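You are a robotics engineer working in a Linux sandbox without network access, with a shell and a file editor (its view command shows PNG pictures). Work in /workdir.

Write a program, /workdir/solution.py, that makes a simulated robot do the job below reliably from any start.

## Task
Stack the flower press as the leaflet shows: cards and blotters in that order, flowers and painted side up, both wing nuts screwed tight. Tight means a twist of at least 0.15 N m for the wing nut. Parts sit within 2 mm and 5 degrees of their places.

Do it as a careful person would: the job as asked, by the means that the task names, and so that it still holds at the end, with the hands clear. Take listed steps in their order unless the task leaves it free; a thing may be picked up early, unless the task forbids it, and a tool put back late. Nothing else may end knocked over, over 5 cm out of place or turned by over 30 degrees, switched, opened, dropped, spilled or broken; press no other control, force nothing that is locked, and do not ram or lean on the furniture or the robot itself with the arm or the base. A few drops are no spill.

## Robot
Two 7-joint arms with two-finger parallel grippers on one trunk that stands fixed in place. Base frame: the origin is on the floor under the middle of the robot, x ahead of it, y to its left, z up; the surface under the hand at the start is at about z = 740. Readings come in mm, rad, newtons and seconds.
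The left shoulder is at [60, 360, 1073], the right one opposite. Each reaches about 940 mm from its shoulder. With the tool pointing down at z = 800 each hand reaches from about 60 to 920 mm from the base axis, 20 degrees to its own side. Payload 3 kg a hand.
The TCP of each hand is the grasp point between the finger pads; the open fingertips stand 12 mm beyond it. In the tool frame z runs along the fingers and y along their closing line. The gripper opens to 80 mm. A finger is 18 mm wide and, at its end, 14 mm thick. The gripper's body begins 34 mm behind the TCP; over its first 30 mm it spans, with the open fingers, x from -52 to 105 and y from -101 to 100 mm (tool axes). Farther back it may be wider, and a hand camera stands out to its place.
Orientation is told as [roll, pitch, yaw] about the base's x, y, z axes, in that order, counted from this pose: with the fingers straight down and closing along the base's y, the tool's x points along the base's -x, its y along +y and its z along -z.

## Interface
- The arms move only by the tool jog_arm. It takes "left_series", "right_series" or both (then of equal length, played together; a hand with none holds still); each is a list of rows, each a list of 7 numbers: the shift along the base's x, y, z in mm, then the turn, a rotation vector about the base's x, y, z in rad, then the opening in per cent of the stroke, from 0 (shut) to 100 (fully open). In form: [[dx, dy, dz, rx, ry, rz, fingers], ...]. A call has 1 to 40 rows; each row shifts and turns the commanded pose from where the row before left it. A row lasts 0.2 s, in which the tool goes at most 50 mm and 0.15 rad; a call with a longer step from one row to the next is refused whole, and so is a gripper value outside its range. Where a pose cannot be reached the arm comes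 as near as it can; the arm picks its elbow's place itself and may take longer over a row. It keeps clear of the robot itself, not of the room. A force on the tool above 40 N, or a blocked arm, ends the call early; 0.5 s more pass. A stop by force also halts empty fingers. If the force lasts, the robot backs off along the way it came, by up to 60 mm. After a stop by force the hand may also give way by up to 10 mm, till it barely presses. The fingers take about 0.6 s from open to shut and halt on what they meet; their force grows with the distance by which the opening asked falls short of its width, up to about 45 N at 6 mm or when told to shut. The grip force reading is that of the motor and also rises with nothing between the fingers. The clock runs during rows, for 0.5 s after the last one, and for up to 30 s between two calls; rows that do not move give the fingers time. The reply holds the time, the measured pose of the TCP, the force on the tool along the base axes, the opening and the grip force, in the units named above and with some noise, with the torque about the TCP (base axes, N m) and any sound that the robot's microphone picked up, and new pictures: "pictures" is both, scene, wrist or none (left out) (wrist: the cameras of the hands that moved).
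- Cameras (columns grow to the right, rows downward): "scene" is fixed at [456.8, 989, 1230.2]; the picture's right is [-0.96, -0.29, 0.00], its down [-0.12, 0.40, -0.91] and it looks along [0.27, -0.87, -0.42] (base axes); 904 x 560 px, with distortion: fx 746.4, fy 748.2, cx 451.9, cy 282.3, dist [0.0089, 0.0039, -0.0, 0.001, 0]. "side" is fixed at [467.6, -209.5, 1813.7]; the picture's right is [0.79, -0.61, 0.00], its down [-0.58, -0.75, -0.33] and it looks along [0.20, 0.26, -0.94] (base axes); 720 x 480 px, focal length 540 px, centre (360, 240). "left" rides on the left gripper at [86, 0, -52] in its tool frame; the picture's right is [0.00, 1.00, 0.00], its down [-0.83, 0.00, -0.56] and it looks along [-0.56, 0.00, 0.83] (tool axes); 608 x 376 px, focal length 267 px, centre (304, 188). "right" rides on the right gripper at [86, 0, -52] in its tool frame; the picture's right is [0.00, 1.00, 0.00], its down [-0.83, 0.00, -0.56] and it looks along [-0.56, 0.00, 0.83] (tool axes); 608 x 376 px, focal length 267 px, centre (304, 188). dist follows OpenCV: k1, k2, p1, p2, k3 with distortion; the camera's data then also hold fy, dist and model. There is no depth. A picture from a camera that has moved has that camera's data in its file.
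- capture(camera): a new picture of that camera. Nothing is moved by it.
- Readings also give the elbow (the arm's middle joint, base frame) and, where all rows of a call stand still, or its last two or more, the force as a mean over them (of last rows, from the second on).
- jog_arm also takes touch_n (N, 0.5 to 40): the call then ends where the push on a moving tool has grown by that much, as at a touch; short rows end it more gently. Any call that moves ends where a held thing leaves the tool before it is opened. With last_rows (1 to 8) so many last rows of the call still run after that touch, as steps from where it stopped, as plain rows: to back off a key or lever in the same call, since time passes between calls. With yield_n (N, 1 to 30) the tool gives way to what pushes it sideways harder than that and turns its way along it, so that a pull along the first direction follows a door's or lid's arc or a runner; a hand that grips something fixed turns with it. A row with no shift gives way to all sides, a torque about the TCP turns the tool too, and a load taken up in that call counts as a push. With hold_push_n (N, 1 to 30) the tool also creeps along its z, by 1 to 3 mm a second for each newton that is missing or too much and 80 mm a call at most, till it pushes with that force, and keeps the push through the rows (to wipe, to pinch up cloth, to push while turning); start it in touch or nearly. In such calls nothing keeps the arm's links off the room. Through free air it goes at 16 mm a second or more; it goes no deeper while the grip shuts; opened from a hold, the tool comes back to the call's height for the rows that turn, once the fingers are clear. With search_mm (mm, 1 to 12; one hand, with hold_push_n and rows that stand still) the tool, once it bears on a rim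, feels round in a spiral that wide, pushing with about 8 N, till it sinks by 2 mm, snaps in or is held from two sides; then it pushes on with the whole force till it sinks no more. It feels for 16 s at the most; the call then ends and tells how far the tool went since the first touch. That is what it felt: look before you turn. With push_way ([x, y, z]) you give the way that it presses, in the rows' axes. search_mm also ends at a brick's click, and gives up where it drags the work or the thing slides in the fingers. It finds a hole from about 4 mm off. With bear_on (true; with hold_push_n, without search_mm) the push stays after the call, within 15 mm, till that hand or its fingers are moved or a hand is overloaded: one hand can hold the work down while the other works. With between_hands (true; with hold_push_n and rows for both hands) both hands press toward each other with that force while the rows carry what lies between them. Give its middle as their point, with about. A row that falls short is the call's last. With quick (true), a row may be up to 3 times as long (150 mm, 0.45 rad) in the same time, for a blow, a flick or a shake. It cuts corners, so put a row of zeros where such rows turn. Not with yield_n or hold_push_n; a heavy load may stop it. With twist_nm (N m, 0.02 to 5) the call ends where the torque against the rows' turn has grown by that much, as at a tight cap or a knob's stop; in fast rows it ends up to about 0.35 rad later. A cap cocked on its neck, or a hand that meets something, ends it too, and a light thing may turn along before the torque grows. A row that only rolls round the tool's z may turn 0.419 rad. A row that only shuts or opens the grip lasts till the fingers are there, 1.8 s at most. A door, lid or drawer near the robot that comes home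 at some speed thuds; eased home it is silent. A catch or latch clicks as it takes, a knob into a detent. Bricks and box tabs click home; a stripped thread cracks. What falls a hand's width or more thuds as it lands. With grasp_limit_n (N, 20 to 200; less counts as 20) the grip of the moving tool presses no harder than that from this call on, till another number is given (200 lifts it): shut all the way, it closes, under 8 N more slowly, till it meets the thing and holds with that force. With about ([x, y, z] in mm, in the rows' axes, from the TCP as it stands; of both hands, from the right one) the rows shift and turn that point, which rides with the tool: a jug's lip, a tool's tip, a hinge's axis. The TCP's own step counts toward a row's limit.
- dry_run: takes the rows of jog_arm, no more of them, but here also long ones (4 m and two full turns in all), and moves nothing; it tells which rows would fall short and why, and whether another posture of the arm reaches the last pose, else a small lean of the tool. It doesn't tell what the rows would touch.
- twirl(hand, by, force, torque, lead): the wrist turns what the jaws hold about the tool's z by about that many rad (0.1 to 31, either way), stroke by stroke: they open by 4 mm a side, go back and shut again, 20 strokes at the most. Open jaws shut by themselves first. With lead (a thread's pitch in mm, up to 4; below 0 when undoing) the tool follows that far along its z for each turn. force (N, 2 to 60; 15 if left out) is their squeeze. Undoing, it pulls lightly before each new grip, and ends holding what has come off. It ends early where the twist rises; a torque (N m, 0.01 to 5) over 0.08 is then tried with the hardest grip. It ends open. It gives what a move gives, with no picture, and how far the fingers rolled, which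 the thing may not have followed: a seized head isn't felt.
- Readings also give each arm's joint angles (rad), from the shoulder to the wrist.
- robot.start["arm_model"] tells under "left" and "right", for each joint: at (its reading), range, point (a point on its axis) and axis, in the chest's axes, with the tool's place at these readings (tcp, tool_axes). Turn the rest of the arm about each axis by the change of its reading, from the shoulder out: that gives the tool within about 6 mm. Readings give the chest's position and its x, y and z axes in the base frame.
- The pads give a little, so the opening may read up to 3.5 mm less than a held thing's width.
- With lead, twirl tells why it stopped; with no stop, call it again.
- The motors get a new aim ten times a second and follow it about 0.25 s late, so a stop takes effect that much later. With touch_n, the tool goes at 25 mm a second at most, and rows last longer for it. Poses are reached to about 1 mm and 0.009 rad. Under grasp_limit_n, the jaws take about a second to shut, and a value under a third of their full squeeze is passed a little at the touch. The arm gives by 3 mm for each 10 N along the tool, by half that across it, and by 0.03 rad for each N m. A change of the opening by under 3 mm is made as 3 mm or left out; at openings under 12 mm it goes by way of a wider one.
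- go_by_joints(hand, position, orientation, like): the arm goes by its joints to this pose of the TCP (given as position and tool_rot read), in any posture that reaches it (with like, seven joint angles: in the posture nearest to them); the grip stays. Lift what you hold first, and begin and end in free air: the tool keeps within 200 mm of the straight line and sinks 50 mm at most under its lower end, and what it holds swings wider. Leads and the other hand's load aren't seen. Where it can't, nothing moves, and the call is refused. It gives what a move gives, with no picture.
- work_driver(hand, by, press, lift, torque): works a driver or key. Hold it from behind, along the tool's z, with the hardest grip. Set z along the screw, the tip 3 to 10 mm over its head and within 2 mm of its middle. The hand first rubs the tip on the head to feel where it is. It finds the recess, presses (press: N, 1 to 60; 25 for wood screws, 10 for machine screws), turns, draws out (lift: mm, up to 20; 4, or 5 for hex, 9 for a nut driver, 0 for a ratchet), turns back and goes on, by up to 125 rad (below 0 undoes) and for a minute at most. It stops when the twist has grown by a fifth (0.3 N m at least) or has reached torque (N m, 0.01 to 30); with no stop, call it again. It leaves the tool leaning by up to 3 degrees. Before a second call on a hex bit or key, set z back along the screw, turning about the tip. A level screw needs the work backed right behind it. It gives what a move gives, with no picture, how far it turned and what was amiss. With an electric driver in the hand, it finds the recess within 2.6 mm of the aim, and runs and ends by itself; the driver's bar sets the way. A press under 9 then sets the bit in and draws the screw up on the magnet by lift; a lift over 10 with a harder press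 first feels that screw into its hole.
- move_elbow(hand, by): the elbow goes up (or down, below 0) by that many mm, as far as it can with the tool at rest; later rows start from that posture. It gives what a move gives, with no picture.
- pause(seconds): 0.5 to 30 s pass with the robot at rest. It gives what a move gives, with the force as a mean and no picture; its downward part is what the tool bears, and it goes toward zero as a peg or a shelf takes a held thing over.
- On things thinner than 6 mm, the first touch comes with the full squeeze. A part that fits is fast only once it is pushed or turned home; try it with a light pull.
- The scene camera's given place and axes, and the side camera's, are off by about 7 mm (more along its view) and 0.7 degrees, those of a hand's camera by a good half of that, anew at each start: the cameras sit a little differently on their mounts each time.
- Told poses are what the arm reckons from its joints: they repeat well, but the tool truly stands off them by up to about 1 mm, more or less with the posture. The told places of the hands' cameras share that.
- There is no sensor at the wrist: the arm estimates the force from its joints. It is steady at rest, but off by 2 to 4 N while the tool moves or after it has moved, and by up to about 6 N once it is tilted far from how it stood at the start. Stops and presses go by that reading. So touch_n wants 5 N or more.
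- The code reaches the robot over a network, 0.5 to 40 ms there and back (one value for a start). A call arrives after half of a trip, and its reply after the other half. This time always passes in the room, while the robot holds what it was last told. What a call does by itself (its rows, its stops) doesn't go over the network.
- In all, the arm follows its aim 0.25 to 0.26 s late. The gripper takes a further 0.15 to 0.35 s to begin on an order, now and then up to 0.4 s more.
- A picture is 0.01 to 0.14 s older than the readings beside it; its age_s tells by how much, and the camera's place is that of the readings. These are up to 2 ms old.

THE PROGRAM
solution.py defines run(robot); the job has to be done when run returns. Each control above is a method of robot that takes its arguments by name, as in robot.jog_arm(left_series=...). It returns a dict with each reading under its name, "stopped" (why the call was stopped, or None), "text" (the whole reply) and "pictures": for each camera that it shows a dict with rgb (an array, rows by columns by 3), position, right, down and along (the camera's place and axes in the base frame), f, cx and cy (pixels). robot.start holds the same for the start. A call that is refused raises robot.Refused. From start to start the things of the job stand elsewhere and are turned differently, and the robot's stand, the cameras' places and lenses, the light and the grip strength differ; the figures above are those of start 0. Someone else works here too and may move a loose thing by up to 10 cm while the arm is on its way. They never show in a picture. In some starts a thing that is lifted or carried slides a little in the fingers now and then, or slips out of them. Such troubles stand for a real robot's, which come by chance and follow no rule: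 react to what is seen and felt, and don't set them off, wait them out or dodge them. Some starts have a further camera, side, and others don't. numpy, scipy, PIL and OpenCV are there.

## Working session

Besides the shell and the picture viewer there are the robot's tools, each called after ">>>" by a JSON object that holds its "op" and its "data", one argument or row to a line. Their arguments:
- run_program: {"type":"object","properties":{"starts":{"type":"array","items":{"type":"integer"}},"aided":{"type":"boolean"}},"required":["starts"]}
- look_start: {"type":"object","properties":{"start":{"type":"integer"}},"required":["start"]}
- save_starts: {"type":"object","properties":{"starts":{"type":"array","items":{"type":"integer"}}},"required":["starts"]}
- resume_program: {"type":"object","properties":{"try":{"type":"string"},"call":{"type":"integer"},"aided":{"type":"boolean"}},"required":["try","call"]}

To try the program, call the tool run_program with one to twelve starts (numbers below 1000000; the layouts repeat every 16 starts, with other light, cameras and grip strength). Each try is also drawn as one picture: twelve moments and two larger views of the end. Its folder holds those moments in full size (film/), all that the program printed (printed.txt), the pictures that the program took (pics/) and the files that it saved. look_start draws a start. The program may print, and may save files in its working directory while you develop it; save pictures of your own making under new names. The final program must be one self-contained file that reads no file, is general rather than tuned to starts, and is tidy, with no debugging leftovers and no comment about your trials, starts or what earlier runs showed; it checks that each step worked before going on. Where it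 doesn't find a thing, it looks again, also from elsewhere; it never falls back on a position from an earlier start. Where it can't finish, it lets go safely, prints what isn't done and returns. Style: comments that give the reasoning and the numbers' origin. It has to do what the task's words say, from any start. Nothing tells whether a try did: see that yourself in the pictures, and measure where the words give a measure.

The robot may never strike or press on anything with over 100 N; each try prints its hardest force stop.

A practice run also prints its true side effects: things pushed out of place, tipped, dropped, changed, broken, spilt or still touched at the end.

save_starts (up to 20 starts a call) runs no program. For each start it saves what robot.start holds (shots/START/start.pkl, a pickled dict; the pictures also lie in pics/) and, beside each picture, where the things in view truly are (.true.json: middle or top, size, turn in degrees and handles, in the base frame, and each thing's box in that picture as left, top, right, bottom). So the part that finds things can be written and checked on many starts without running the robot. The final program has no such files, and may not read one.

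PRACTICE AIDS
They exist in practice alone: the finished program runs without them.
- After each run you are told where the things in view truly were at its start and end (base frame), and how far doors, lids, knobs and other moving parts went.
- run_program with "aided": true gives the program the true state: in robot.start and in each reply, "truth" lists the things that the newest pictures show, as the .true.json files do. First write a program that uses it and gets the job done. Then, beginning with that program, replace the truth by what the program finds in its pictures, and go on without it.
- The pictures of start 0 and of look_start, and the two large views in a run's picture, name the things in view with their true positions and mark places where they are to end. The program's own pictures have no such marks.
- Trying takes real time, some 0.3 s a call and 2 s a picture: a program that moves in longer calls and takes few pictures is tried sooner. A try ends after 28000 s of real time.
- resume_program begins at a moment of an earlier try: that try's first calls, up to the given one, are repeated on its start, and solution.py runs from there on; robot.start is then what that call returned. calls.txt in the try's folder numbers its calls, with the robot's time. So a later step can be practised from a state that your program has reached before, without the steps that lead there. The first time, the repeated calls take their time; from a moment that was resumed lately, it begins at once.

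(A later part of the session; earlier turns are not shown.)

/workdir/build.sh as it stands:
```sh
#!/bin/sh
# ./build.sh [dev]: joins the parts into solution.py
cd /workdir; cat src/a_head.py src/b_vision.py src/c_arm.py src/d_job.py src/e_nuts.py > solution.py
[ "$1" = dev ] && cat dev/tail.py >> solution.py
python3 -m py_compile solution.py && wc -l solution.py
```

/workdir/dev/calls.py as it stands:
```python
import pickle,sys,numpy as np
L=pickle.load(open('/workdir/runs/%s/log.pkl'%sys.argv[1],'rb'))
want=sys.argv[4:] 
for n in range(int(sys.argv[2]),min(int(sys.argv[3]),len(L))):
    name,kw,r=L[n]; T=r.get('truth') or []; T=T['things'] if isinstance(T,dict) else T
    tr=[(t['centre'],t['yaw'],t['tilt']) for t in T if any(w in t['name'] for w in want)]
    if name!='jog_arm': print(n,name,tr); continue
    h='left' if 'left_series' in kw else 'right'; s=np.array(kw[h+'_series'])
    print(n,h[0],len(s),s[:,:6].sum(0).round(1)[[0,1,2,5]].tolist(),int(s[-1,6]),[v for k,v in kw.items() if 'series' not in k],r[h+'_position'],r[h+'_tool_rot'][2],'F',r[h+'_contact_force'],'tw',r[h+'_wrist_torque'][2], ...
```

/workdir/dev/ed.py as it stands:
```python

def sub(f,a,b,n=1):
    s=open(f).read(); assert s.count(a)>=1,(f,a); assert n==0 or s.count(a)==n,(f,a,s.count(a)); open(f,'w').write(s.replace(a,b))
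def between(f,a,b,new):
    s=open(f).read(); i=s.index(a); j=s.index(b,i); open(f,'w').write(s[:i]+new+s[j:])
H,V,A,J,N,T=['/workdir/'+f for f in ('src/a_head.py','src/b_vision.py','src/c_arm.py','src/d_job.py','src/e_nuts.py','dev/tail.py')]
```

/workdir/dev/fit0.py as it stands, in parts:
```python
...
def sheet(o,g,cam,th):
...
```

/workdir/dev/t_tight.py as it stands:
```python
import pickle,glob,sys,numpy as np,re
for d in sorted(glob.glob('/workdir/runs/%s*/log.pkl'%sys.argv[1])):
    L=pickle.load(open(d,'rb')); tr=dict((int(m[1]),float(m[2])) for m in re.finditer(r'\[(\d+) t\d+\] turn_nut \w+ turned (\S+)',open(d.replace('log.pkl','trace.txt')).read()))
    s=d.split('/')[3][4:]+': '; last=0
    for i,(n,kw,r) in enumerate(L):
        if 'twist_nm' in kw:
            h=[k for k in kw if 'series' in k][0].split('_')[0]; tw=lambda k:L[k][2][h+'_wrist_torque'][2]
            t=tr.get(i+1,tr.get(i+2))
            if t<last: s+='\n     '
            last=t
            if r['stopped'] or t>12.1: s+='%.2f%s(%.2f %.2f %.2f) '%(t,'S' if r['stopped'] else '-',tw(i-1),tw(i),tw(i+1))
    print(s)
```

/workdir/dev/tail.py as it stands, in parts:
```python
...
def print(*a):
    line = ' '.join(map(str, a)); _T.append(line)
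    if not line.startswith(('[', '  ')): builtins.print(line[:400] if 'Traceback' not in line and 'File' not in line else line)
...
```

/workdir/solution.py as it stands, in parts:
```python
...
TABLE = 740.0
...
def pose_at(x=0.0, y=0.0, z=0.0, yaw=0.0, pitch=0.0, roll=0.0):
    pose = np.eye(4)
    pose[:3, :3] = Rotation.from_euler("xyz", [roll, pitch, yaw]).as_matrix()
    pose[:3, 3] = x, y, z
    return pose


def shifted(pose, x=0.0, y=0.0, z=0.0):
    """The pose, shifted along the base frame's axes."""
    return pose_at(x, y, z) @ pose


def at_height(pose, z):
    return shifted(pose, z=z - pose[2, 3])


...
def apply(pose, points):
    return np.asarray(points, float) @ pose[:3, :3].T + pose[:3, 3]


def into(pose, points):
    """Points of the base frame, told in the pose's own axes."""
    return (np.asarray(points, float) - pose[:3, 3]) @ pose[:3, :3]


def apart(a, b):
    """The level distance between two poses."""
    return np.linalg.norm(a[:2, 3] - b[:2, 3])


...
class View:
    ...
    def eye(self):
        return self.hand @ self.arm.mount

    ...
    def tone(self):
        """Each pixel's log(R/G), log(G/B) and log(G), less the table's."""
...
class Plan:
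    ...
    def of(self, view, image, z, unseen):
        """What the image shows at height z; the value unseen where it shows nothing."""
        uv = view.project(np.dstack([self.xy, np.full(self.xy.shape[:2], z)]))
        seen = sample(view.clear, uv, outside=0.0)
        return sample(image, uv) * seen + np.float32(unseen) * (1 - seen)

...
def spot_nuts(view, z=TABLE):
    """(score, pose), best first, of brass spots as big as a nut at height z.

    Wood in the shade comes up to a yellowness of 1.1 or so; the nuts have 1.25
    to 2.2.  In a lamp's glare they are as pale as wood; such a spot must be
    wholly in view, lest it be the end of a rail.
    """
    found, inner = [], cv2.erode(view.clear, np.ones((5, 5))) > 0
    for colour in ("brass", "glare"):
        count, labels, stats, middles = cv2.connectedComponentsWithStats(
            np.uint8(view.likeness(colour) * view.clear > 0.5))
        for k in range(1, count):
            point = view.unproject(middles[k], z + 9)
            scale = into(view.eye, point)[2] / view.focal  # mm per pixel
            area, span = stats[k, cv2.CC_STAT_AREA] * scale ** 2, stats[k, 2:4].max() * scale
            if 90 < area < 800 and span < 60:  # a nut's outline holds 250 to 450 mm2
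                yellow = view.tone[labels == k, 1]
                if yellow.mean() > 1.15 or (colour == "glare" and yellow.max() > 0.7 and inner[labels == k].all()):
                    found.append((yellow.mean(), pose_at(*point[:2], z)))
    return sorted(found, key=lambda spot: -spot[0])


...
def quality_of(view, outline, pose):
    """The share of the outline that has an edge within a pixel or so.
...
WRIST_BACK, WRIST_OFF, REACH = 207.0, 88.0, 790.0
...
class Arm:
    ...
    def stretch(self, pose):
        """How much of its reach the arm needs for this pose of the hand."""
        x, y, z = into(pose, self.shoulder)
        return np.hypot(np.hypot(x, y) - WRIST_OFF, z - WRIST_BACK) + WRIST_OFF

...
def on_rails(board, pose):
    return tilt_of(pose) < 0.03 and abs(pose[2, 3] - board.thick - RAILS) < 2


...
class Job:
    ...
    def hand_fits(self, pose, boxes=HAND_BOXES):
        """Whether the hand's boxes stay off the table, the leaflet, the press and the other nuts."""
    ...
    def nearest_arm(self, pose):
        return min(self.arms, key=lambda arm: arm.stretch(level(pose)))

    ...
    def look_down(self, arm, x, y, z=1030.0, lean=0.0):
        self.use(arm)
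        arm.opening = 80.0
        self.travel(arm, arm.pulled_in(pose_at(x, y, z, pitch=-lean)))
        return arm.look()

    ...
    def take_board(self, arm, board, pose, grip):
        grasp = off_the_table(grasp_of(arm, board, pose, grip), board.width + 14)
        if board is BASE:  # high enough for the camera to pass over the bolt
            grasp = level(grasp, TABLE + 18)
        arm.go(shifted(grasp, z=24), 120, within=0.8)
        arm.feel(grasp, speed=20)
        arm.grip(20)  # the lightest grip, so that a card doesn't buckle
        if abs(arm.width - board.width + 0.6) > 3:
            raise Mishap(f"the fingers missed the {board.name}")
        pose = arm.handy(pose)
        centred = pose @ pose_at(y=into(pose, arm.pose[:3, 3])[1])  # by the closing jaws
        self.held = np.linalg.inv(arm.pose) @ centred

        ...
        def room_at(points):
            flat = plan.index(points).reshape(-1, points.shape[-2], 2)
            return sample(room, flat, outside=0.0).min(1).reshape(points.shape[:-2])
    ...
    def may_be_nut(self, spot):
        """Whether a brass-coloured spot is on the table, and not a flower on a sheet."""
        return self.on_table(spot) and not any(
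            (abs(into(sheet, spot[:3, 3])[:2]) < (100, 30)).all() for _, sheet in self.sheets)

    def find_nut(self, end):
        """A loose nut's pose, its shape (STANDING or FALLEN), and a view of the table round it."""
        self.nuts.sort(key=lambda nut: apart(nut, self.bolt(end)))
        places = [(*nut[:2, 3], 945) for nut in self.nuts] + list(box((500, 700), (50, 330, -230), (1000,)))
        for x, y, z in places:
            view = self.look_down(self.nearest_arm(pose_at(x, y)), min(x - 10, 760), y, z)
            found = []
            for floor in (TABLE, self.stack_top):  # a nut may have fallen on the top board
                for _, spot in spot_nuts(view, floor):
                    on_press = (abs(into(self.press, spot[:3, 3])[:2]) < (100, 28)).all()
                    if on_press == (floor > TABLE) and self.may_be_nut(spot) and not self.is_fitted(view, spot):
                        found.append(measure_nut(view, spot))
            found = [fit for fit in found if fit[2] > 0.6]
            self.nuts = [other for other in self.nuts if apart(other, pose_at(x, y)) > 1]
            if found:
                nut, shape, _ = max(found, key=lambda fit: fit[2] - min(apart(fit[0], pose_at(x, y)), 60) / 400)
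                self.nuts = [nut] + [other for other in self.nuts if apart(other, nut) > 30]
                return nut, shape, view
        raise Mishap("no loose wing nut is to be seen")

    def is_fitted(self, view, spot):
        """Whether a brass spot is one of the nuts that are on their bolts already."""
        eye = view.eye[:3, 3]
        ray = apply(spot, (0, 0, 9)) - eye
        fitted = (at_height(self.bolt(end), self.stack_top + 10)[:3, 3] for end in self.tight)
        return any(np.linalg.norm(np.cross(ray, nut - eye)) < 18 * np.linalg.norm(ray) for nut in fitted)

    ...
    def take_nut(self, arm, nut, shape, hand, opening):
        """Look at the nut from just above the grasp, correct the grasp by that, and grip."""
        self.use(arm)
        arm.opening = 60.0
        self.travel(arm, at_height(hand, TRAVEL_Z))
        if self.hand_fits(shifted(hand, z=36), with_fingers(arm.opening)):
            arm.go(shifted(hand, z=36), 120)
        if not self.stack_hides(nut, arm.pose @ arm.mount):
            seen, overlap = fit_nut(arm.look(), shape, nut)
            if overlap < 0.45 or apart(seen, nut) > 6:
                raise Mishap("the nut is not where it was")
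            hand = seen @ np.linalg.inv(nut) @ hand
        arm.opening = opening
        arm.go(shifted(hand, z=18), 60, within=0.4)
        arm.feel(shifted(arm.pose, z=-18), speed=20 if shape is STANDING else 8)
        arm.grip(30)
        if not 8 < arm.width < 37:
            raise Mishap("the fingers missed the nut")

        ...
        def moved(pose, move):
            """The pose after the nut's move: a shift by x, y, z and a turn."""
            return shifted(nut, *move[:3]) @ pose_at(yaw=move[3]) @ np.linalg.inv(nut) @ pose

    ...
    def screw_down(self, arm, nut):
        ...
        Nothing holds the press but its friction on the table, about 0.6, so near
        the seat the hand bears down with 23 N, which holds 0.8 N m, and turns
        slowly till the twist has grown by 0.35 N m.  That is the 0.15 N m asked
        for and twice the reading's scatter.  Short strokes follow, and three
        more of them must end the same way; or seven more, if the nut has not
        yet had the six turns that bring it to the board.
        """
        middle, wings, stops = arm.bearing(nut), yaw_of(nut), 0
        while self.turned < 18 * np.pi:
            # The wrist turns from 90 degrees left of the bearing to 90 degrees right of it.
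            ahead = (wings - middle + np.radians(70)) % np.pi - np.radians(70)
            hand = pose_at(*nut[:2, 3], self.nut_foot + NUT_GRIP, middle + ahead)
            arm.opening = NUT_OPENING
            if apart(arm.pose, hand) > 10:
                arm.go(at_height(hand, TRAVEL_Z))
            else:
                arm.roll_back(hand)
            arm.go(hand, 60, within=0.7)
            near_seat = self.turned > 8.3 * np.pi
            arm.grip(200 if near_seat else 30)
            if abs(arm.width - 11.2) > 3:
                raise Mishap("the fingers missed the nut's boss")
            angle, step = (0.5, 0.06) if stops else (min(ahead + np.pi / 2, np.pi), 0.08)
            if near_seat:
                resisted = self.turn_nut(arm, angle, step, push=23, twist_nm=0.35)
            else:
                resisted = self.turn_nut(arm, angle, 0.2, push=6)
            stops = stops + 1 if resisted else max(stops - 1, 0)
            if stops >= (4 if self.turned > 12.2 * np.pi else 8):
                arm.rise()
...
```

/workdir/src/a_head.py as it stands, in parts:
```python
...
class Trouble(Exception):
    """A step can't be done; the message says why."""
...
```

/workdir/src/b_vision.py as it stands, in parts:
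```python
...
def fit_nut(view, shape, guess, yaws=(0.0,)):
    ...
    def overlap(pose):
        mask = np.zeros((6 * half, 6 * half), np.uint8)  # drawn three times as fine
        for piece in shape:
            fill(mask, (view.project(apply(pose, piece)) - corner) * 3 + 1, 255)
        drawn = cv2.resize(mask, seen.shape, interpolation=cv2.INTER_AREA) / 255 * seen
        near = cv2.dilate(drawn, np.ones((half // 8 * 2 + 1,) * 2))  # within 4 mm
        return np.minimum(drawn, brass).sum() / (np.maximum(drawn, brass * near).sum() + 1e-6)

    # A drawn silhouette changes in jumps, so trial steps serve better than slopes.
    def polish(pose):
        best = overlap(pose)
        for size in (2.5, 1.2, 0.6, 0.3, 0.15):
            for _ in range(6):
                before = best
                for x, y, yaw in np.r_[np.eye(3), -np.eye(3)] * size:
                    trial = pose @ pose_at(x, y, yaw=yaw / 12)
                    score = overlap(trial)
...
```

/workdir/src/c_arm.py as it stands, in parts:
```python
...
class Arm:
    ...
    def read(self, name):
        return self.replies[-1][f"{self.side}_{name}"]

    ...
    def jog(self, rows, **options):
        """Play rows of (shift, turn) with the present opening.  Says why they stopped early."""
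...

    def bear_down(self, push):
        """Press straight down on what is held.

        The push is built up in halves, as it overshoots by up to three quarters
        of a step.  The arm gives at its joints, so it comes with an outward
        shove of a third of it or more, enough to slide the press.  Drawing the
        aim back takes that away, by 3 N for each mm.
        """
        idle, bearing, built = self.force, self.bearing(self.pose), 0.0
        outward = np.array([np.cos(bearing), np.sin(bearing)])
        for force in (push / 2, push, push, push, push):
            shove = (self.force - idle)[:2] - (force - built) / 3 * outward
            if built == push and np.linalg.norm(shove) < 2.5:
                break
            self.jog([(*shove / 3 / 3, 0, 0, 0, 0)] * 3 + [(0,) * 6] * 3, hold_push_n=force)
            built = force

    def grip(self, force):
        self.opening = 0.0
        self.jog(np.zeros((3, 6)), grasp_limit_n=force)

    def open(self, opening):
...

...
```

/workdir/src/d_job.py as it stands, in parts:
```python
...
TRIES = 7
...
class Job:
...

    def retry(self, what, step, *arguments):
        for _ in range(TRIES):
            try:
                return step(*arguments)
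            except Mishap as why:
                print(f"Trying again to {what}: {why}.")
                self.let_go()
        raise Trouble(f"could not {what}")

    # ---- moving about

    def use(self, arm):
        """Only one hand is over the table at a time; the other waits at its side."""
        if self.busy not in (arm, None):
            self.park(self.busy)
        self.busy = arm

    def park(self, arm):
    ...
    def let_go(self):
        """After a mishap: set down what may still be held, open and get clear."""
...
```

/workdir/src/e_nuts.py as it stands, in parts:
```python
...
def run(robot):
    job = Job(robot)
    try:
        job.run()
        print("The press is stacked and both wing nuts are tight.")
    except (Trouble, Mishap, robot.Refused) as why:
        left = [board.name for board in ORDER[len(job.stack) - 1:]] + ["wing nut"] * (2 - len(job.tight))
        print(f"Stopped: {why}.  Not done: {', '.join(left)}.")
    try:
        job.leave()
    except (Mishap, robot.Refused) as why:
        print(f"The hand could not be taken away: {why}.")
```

View /workdir/runs/043_start127/film.png

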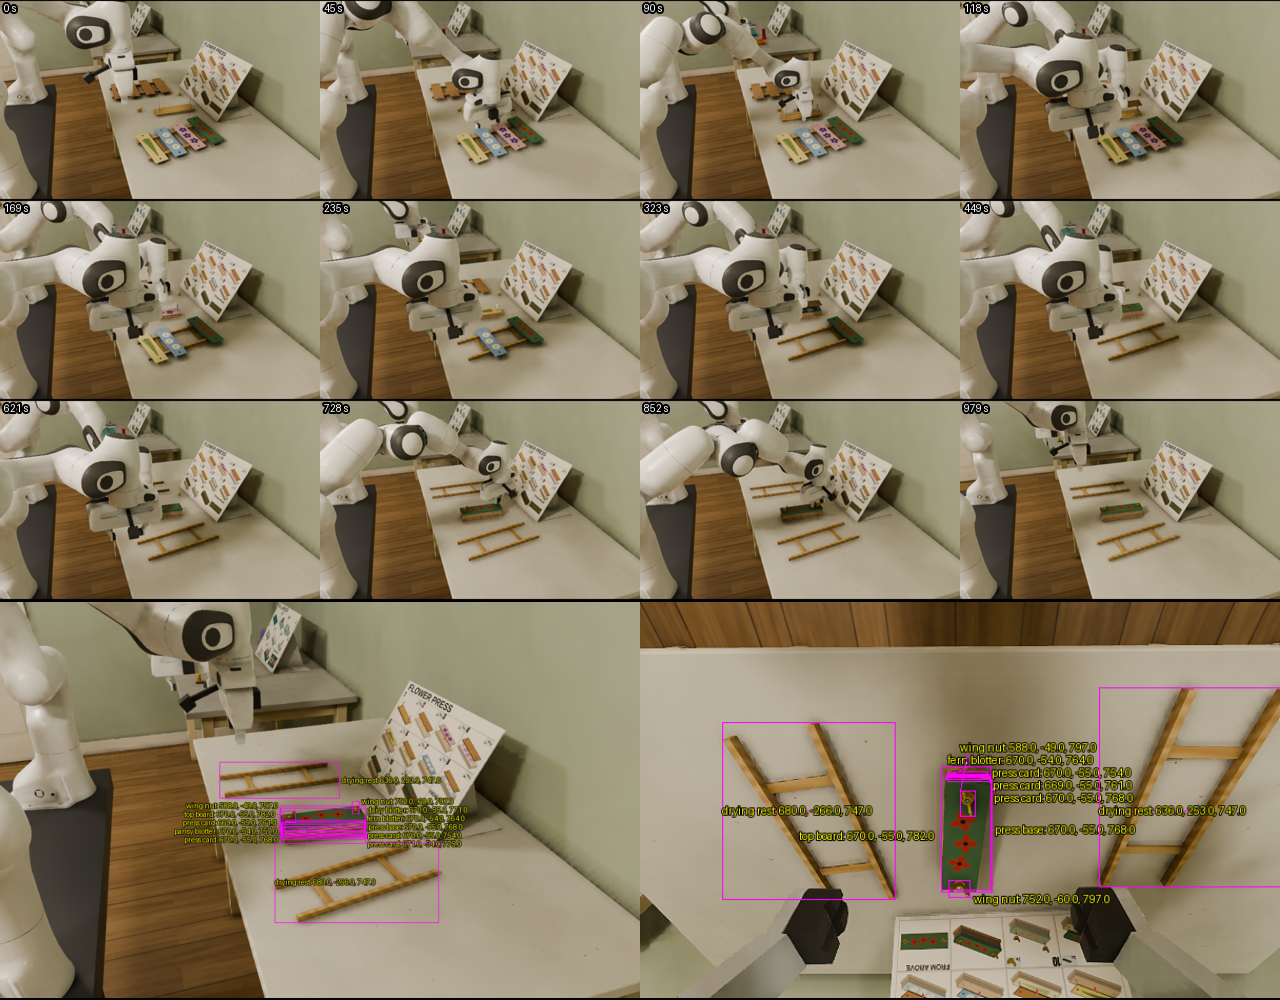

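```bash
cd /workdir && python3 dev/t_tight.py 043; python3 - <<'E'
import pickle,glob,os
for d in sorted(glob.glob('/workdir/runs/043*/log.pkl')):
    L=pickle.load(open(d,'rb'))
    for i,(n,kw,r) in enumerate(L):
        s=r.get('stopped')
        if s and 'limit' in s:
            print(d.split('/')[3],i,n,{k:v for k,v in kw.items() if 'series' not in k},s[:80],flush=True)
            os.system('python3 dev/calls.py %s %d %d'%(d.split('/')[3],i-4,i+3))
E
```

```text
start120: 12.13-(0.23 0.09 -0.05) 12.31S(0.12 0.04 -0.04) 12.34S(-0.04 0.15 0.07) 12.37S(-0.01 0.09 0.05) 12.40S(0.00 0.24 0.16) 
     12.29S(-0.01 -0.06 0.03) 12.35S(-0.03 0.00 -0.08) 12.38S(0.01 -0.08 -0.05) 12.42S(-0.07 0.08 0.06) 
start121: 12.23S(0.01 0.10 0.21) 12.26S(-0.13 -0.02 0.01) 12.41-(0.22 0.22 0.12) 12.45S(0.40 0.33 0.13) 12.47S(-0.03 -0.08 0.07) 12.53S(0.12 0.22 0.27) 
     12.24S(-0.08 0.07 0.02) 12.26S(-0.15 -0.08 0.05) 12.31S(-0.09 -0.01 -0.02) 12.33S(-0.03 0.09 0.10) 
start122: 12.21S(-0.10 -0.03 -0.13) 12.36-(0.09 0.24 0.03) 12.38S(0.07 0.06 -0.05) 12.42S(-0.06 0.01 0.02) 12.45S(-0.11 0.04 0.04) 12.48S(0.02 0.14 -0.02) 
     12.26S(0.07 0.18 0.04) 12.29S(-0.06 0.13 0.03) 12.32S(-0.12 0.06 0.07) 12.36S(-0.02 -0.01 0.05) 
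start123: 12.26S(-0.04 -0.04 -0.03) 12.29S(-0.11 -0.02 -0.03) 12.32S(-0.13 -0.03 -0.03) 12.35S(-0.11 -0.04 -0.08) 
     12.30S(-0.06 0.14 0.04) 12.33S(-0.19 -0.15 -0.05) 12.35S(-0.29 -0.20 -0.18) 12.38S(-0.10 -0.04 -0.07) 
start124: 12.29S(0.08 0.20 0.01) 12.36S(0.09 0.14 0.08) 12.38S(-0.07 0.09 0.05) 12.41S(-0.10 -0.02 0.07) 
     12.27S(0.04 0.25 -0.04) 12.30S(0.02 -0.10 0.13) 12.33S(-0.01 0.13 0.14) 12.40S(0.13 0.13 0.14) 
start125: 12.31S(0.06 -0.01 0.00) 12.36S(-0.05 0.05 -0.01) 12.38S(0.03 0.09 0.08) 12.41S(-0.03 0.01 -0.03) 
     12.33S(0.22 0.15 0.01) 12.35S(0.10 0.01 0.21) 12.39S(0.06 0.10 -0.02) 12.42S(0.10 0.20 0.19) 
start126: 12.28S(0.22 0.17 0.10) 12.31S(0.03 0.17 0.11) 12.34S(0.06 -0.04 0.18) 12.38S(0.14 0.11 0.26) 
     12.32S(-0.06 -0.10 -0.05) 12.36S(-0.10 0.00 -0.02) 12.38S(-0.17 -0.07 -0.16) 12.41S(-0.14 -0.04 -0.07) 
start127: 12.29S(-0.18 -0.14 -0.22) 12.34S(-0.15 -0.17 -0.17) 12.37S(-0.19 -0.11 -0.11) 12.40S(-0.24 -0.12 -0.20) 
     11.54S(-0.04 0.07 0.08) 12.36S(0.12 0.15 0.05) 12.38S(-0.06 -0.04 -0.08) 12.41S(-0.10 -0.03 -0.03) 12.45S(0.03 0.17 0.10) 
043_start122 348 jog_arm {'hold_push_n': 23} stopped in row 3 (right hand): the force on the tool passed its limit at 40 N (t
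344 r 2 [1.7, 2.5, -6.2, -0.0] 60 [] [596.5, 120.4, 802.9] 2.286 F [-0.8, -0.6, 0.7] tw -0.02 w 47.8  
345 r 2 [0.6, 0.2, 0.5, 0.0] 60 [] [597.3, 121.1, 802.9] 2.295 F [-0.4, 0.0, 0.7] tw -0.02 w 47.8  
346 r 3 [0.0, 0.0, 0.0, 0.0] 0 [200] [597.2, 121.0, 803.0] 2.295 F [-0.2, -0.1, 0.8] tw -0.03 w 11.0  
347 r 6 [-1.0, -0.9, 0.0, 0.0] 0 [11.5] [597.2, 121.0, 802.9] 2.295 F [-0.3, 0.0, 10.4] tw -0.01 w 11.0  
348 r 6 [-1.0, -0.8, 0.0, 0.0] 0 [23] [597.2, 121.1, 802.0] 2.295 F [0.4, -1.3, 1.9] tw -0.1 w 11.0 stopped in row 3 ( 
349 r 40 [0.0, 0.0, 0.0, -3.1] 0 [23, 0.35] [597.6, 121.5, 801.8] 1.639 F [-0.8, -2.9, 1.7] tw -0.03 w 11.0 stopped in row 10  
350 r 3 [0.0, 0.0, 0.0, 0.0] 60 [] [598.2, 121.9, 801.2] 1.639 F [0.2, -1.3, 0.4] tw -0.13 w 48.1  
043_start127 524 jog_arm {'hold_push_n': 23, 'twist_nm': 0.35} stopped in row 23 (right hand): the force on the tool passed its limit at 40 N (
520 r 2 [0.1, 0.8, 0.8, -0.0] 60 [] [751.7, -61.0, 804.4] 1.986 F [0.5, -0.1, -0.9] tw -0.08 w 47.9  
521 r 3 [0.0, 0.0, 0.0, 0.0] 0 [200] [751.6, -61.1, 804.4] 1.986 F [-0.1, -0.4, -0.9] tw -0.06 w 11.0  
522 r 6 [-1.2, -0.5, 0.0, 0.0] 0 [11.5] [751.7, -61.1, 804.3] 1.986 F [-2.7, -1.7, 11.6] tw -0.06 w 11.0  
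523 r 6 [-2.0, -0.9, 0.0, 0.0] 0 [23] [751.6, -61.2, 803.4] 1.986 F [-0.2, -0.1, 22.9] tw -0.04 w 11.0  
524 r 40 [0.0, 0.0, 0.0, -3.1] 0 [23, 0.35] [752.5, -62.4, 801.2] 0.274 F [0.4, 0.4, 0.9] tw 0.07 w 11.0 stopped in row 23  
525 r 3 [0.0, 0.0, 0.0, 0.0] 60 [] [752.8, -61.3, 801.3] 0.274 F [0.0, 0.1, 0.6] tw 0.08 w 48.3  
526 r 1 [0.0, 0.0, 0.0, -0.0] 60 [] [752.8, -61.3, 801.3] 0.274 F [0.0, 0.0, 0.7] tw 0.07 w 48.3  
```

```bash
cd /workdir && python3 - <<'E'
import pickle,glob,numpy as np
rows=[]
for d in sorted(glob.glob('/workdir/runs/04[23]*/log.pkl')):
    L=pickle.load(open(d,'rb'))
    for i,(n,kw,r) in enumerate(L):
        if kw.get('grasp_limit_n')==200:
            h=[k for k in kw if 'series' in k][0].split('_')[0]
            z0=r[h+'_position'][2]; seq=[]; j=i+1
            while 'hold_push_n' in L[j][1]:
                q=L[j][2]; seq.append((L[j][1]['hold_push_n'],'twist_nm' in L[j][1],q[h+'_position'][2],'limit at 40' in (q['stopped'] or ''),q[h+'_contact_force'][2])); j+=1
            rows.append((d.split('/')[3],z0,seq))
for run in ('042','043'):
    R=[r for r in rows if r[0].startswith(run)]
    half=[r[2][0][2]-r[1] for r in R if r[2][0][0]<20]
    full=[[s for s in r[2] if s[0]>20 and not s[1]][-1][2]-r[1] for r in R]
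    print(run,len(R),'half',np.percentile(half,[5,25,50,75,95]).round(1) if half else None,'full',np.percentile(full,[5,25,50,75,95]).round(1))
    print(' steps',np.bincount([len(r[2])-1 for r in R]))
for r in rows:
    if any(s[3] for s in r[2]): print(r)
import collections
print([ (round(r[1],1),[s[2] for s in r[2]]) for r in rows if r[0]=='043_start123'])
E
```

```text
042 112 half None full [-1.2 -0.8 -0.3 -0.1  0. ]
 steps [ 0 20 86  4  2]
043 117 half [-0.4 -0.1  0.   0.   0. ] full [-1.2 -0.8 -0.3 -0.1  0. ]
 steps [ 0  0 68 43  4  2]
('042_start112', 803.6, [(23, False, 802.5, True, 0.0), (23, True, 802.3, False, 1.7)])
('042_start119', 803.6, [(23, False, 802.8, True, -0.3), (23, True, 802.6, False, 1.5)])
('043_start122', 803.0, [(11.5, False, 802.9, False, 10.4), (23, False, 802.0, True, 1.9), (23, True, 801.8, False, 1.7)])
('043_start127', 804.4, [(11.5, False, 804.3, False, 11.6), (23, False, 803.4, False, 22.9), (23, True, 801.2, True, 0.9)])
[(805.1, [805.0, 805.0, 805.0, 804.0]), (803.7, [803.7, 803.6, 803.6, 803.6, 803.5, 801.6]), (804.4, [804.3, 804.3, 803.1]), (803.6, [803.6, 803.6, 803.3]), (804.1, [804.1, 804.0, 804.0, 804.0, 803.6]), (803.4, [803.4, 803.4, 803.4]), (803.2, [803.2, 803.2, 803.8]), (804.8, [804.7, 804.7, 804.7, 803.8]), (804.0, [804.0, 804.0, 803.5]), (804.1, [804.1, 804.0, 803.0]), (803.2, [803.2, 803.1, 803.0]), (803.0, [803.0, 803.0, 803.0]), (803.5, [803.4, 803.4, 803.4, 803.1]), (803.0, [803.0, 803.0, 803.0, 803.1])]
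```

```bash
cd /workdir && python3 - <<'E'
exec(open('/workdir/dev/ed.py').read())
between(A,'''    def bear_down(self, push):''','''    def grip(self, force):''','''    def bear_down(self, push):
        """Press straight down on what is held.

        The arm gives at its joints, so a push comes with an outward shove of a
        third of it, enough to slide the press.  Drawing the aim back takes
        that away, by 3 N for each mm.
        """
        idle, bearing = self.force, self.bearing(self.pose)
        shove = -push / 3 * np.array([np.cos(bearing), np.sin(bearing)])
        for _ in range(4):
            self.jog([(*shove / 3 / 3, 0, 0, 0, 0)] * 3 + [(0,) * 6] * 3, hold_push_n=push)
            shove = (self.force - idle)[:2]
            if np.linalg.norm(shove) < 2.5:
                break

''')
between(J,'''    def retry(self, what, step, *arguments):''','''    # ---- moving about''','''    def retry(self, what, step, *arguments):
        for again in range(TRIES):
            try:
                if again:
                    self.let_go()
                return step(*arguments)
            except Mishap as why:
                print(f"Trying again to {what}: {why}.")
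        raise Trouble(f"could not {what}")

''')
sub(V,'so trial steps serve better than slopes','so small steps serve better than slopes')
sub(V,'trial','probe',0)
sub(N,'''    except (Trouble, Mishap, robot.Refused) as why:
''','''    except Exception as why:  # whatever went wrong, the hand must still let go and get clear
''')
E
./build.sh; awk 'length>110{print FILENAME":"FNR": "$0}' src/*.py
```

```text
1727 solution.py
src/b_vision.py:170:     image = plan.of(view, dark, z, unseen=0.0) * cv2.dilate(plan.of(view, green, z, unseen=0.0), np.ones((17, 17)))
src/b_vision.py:193:                 if yellow.mean() > 1.15 or (colour == "glare" and yellow.max() > 0.7 and inner[labels == k].all()):
src/b_vision.py:492:     return all(quality_of(view, outline, pose) > 0.8 and quality_of(view, holes, pose) > 0.6 for view in views)
src/d_job.py:163:         for _, spot in sorted((spot for view in views for spot in spot_nuts(view)), key=lambda spot: -spot[0]):
src/d_job.py:164:             if len(self.nuts) < 2 and self.may_be_nut(spot) and all(apart(spot, nut) > 25 for nut in self.nuts):
src/d_job.py:269:             view = self.look_down(arm if arm.stretch(eye) < REACH + 60 else self.nearest_arm(eye), *eye[:3, 3])
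src/d_job.py:467:             if short < board.thick + 4 and arm.stretch(hand) <= REACH and self.hand_fits(shifted(hand, z=short)):
src/d_job.py:489:         for along, turn in product((0, 40, -40, 70, -70), np.radians((0, 30, -30, 60, -60, 90, -90, 130, -130))):
src/d_job.py:506:         """Find a sheet that has fallen or slid, and put it back on its rest unless it can be laid from there."""
src/d_job.py:516:         astray = apart(sheet[1], self.home) > 30 and (apart(sheet[1], self.press) < 190 or not on_rails(*sheet))
src/e_nuts.py:18:                     if on_press == (floor > TABLE) and self.may_be_nut(spot) and not self.is_fitted(view, spot):
src/e_nuts.py:23:                 nut, shape, _ = max(found, key=lambda fit: fit[2] - min(apart(fit[0], pose_at(x, y)), 60) / 400)
src/e_nuts.py:81:         sight = into(at_height(self.press, self.stack_top), np.linspace(eye[:3, 3], apply(nut, (0, 0, 5)), 30))
src/e_nuts.py:127:         move = next(filter(fits, sorted(moves, key=lambda move: np.hypot(*move[:2]) + 150 * abs(move[3]))), None)
src/e_nuts.py:133:         skim = room_at(nut[:3, 3] + way[:, :3]) > 25 and all(self.hand_fits(moved(hand, step)) for step in way)
src/e_nuts.py:207:         # From this yaw both wrists can turn half round; the look is across the arm, so it needs no more reach.
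```

```bash
cd /workdir && python3 - <<'E'
exec(open('/workdir/dev/ed.py').read())
sub(V,'''    image = plan.of(view, dark, z, unseen=0.0) * cv2.dilate(plan.of(view, green, z, unseen=0.0), np.ones((17, 17)))
''','''    near_green = cv2.dilate(plan.of(view, green, z, unseen=0.0), np.ones((17, 17)))
    image = plan.of(view, dark, z, unseen=0.0) * near_green
''')
sub(V,'''                yellow = view.tone[labels == k, 1]
                if yellow.mean() > 1.15 or (colour == "glare" and yellow.max() > 0.7 and inner[labels == k].all()):
''','''                yellow, whole = view.tone[labels == k, 1], inner[labels == k].all()
                if yellow.mean() > 1.15 or (colour == "glare" and yellow.max() > 0.7 and whole):
''')
sub(V,'''    return all(quality_of(view, outline, pose) > 0.8 and quality_of(view, holes, pose) > 0.6 for view in views)
''','''    return all(quality_of(view, outline, pose) > 0.8 and quality_of(view, holes, pose) > 0.6
               for view in views)
''')
sub(J,'''        for _, spot in sorted((spot for view in views for spot in spot_nuts(view)), key=lambda spot: -spot[0]):
            if len(self.nuts) < 2 and self.may_be_nut(spot) and all(apart(spot, nut) > 25 for nut in self.nuts):
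                self.nuts.append(spot)
''','''        for _, spot in sorted(chain(*map(spot_nuts, views)), key=lambda spot: -spot[0]):
            is_new = all(apart(spot, nut) > 25 for nut in self.nuts)
            if is_new and len(self.nuts) < 2 and self.may_be_nut(spot):
                self.nuts.append(spot)
''')
sub(J,'''            view = self.look_down(arm if arm.stretch(eye) < REACH + 60 else self.nearest_arm(eye), *eye[:3, 3])
''','''            looker = arm if arm.stretch(eye) < REACH + 60 else self.nearest_arm(eye)
            view = self.look_down(looker, *eye[:3, 3])
''')
sub(J,'''            if short < board.thick + 4 and arm.stretch(hand) <= REACH and self.hand_fits(shifted(hand, z=short)):
''','''            if (short < board.thick + 4 and arm.stretch(hand) <= REACH
                    and self.hand_fits(shifted(hand, z=short))):
''')
sub(J,'''        for along, turn in product((0, 40, -40, 70, -70), np.radians((0, 30, -30, 60, -60, 90, -90, 130, -130))):
''','''        turns = np.radians((0, 30, -30, 60, -60, 90, -90, 130, -130))
        for along, turn in product((0, 40, -40, 70, -70), turns):
''')
sub(J,'''"""Find a sheet that has fallen or slid, and put it back on its rest unless it can be laid from there."""''',
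'''"""Find a sheet that has fallen or slid; unless it can be laid from there, put it back on its rest."""''')
sub(J,'''        astray = apart(sheet[1], self.home) > 30 and (apart(sheet[1], self.press) < 190 or not on_rails(*sheet))
''','''        awkward = apart(sheet[1], self.press) < 190 or not on_rails(*sheet)
        astray = awkward and apart(sheet[1], self.home) > 30
''')
sub(N,'''                    if on_press == (floor > TABLE) and self.may_be_nut(spot) and not self.is_fitted(view, spot):
''','''                    loose = self.may_be_nut(spot) and not self.is_fitted(view, spot)
                    if loose and on_press == (floor > TABLE):
''')
sub(N,'''            view = self.look_down(self.nearest_arm(pose_at(x, y)), min(x - 10, 760), y, z)
''','''            place = pose_at(x, y)
            view = self.look_down(self.nearest_arm(place), min(x - 10, 760), y, z)
''')
sub(N,'''if apart(other, pose_at(x, y)) > 1]''','''if apart(other, place) > 1]''')
sub(N,'''min(apart(fit[0], pose_at(x, y)), 60) / 400)''','''min(apart(fit[0], place), 60) / 400)''')
sub(N,'''        sight = into(at_height(self.press, self.stack_top), np.linspace(eye[:3, 3], apply(nut, (0, 0, 5)), 30))
''','''        ray = np.linspace(eye[:3, 3], apply(nut, (0, 0, 5)), 30)
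        sight = into(at_height(self.press, self.stack_top), ray)
''')
sub(N,'''        move = next(filter(fits, sorted(moves, key=lambda move: np.hypot(*move[:2]) + 150 * abs(move[3]))), None)
''','''        moves = sorted(moves, key=lambda move: np.hypot(*move[:2]) + 150 * abs(move[3]))  # the least first
        move = next(filter(fits, moves), None)
''')
sub(N,'''        skim = room_at(nut[:3, 3] + way[:, :3]) > 25 and all(self.hand_fits(moved(hand, step)) for step in way)
''','''        skim = (room_at(nut[:3, 3] + way[:, :3]) > 25
                and all(self.hand_fits(moved(hand, step)) for step in way))
''')
sub(N,'''        # From this yaw both wrists can turn half round; the look is across the arm, so it needs no more reach.
''','''        # From this yaw either wrist can turn half round, and looking across the arm needs no more reach.
''')
# the numbers' origin
sub(N,'''        if not 8 < arm.width < 37:
''','''        if not 8 < arm.width < 37:  # from its boss to the span of its wings, give or take 3 mm
''')
sub(N,'''        while self.turned < 18 * np.pi:
''','''        while self.turned < 18 * np.pi:  # three turns more than it should need
''')
sub(N,'''            near_seat = self.turned > 8.3 * np.pi
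''','''            near_seat = self.turned > 8.3 * np.pi  # under two turns to go
''')
sub(N,'''            if abs(arm.width - 11.2) > 3:
''','''            if abs(arm.width - 11.2) > 3:  # the boss is 11.8 mm wide, and the pads give a little
''')
sub(J,'''        if abs(arm.width - board.width + 0.6) > 3:
''','''        if abs(arm.width - board.width + 0.6) > 3:  # the pads give by 0.6 mm
''')
E
./build.sh; awk 'length>110{print FILENAME":"FNR": "$0}' src/*.py; python3 -m pyflakes solution.py 2>&1 | head; grep -n -i -E "trial|start [0-9]|debug|TODO|print\(" solution.py; ./build.sh dev
```

```text
1739 solution.py
python3.13: No module named pyflakes
885:                print(f"Trying again to {what}: {why}.")
1732:        print("The press is stacked and both wing nuts are tight.")
1735:        print(f"Stopped: {why}.  Not done: {', '.join(left)}.")
1739:        print(f"The hand could not be taken away: {why}.")
1806 solution.py
```

```bash
cd /workdir && ./build.sh && tail -22 solution.py && md5sum solution.py && df -h /workdir | tail -1
```

```text
1739 solution.py
            wings = yaw_of(arm.pose) + 0.08 * resisted  # a tight nut lags behind the soft pads
        raise Trouble("a wing nut turns without getting tight")

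    def leave(self):
        """Let go of whatever is held and draw the hand back, high over the table's near edge."""
        if self.busy is not None:
            self.let_go()
            self.look_down(self.busy, 480, 0 if self.press is None else self.press[1, 3])


def run(robot):
    job = Job(robot)
    try:
        job.run()
        print("The press is stacked and both wing nuts are tight.")
    except Exception as why:  # whatever went wrong, the hand must still let go and get clear
        left = [board.name for board in ORDER[len(job.stack) - 1:]] + ["wing nut"] * (2 - len(job.tight))
        print(f"Stopped: {why}.  Not done: {', '.join(left)}.")
    try:
        job.leave()
    except (Mishap, robot.Refused) as why:
        print(f"The hand could not be taken away: {why}.")
be1ece5e2278b3cd34161700973276b6  solution.py
/dev/vda        252G  4.1G   78G   6% /
```

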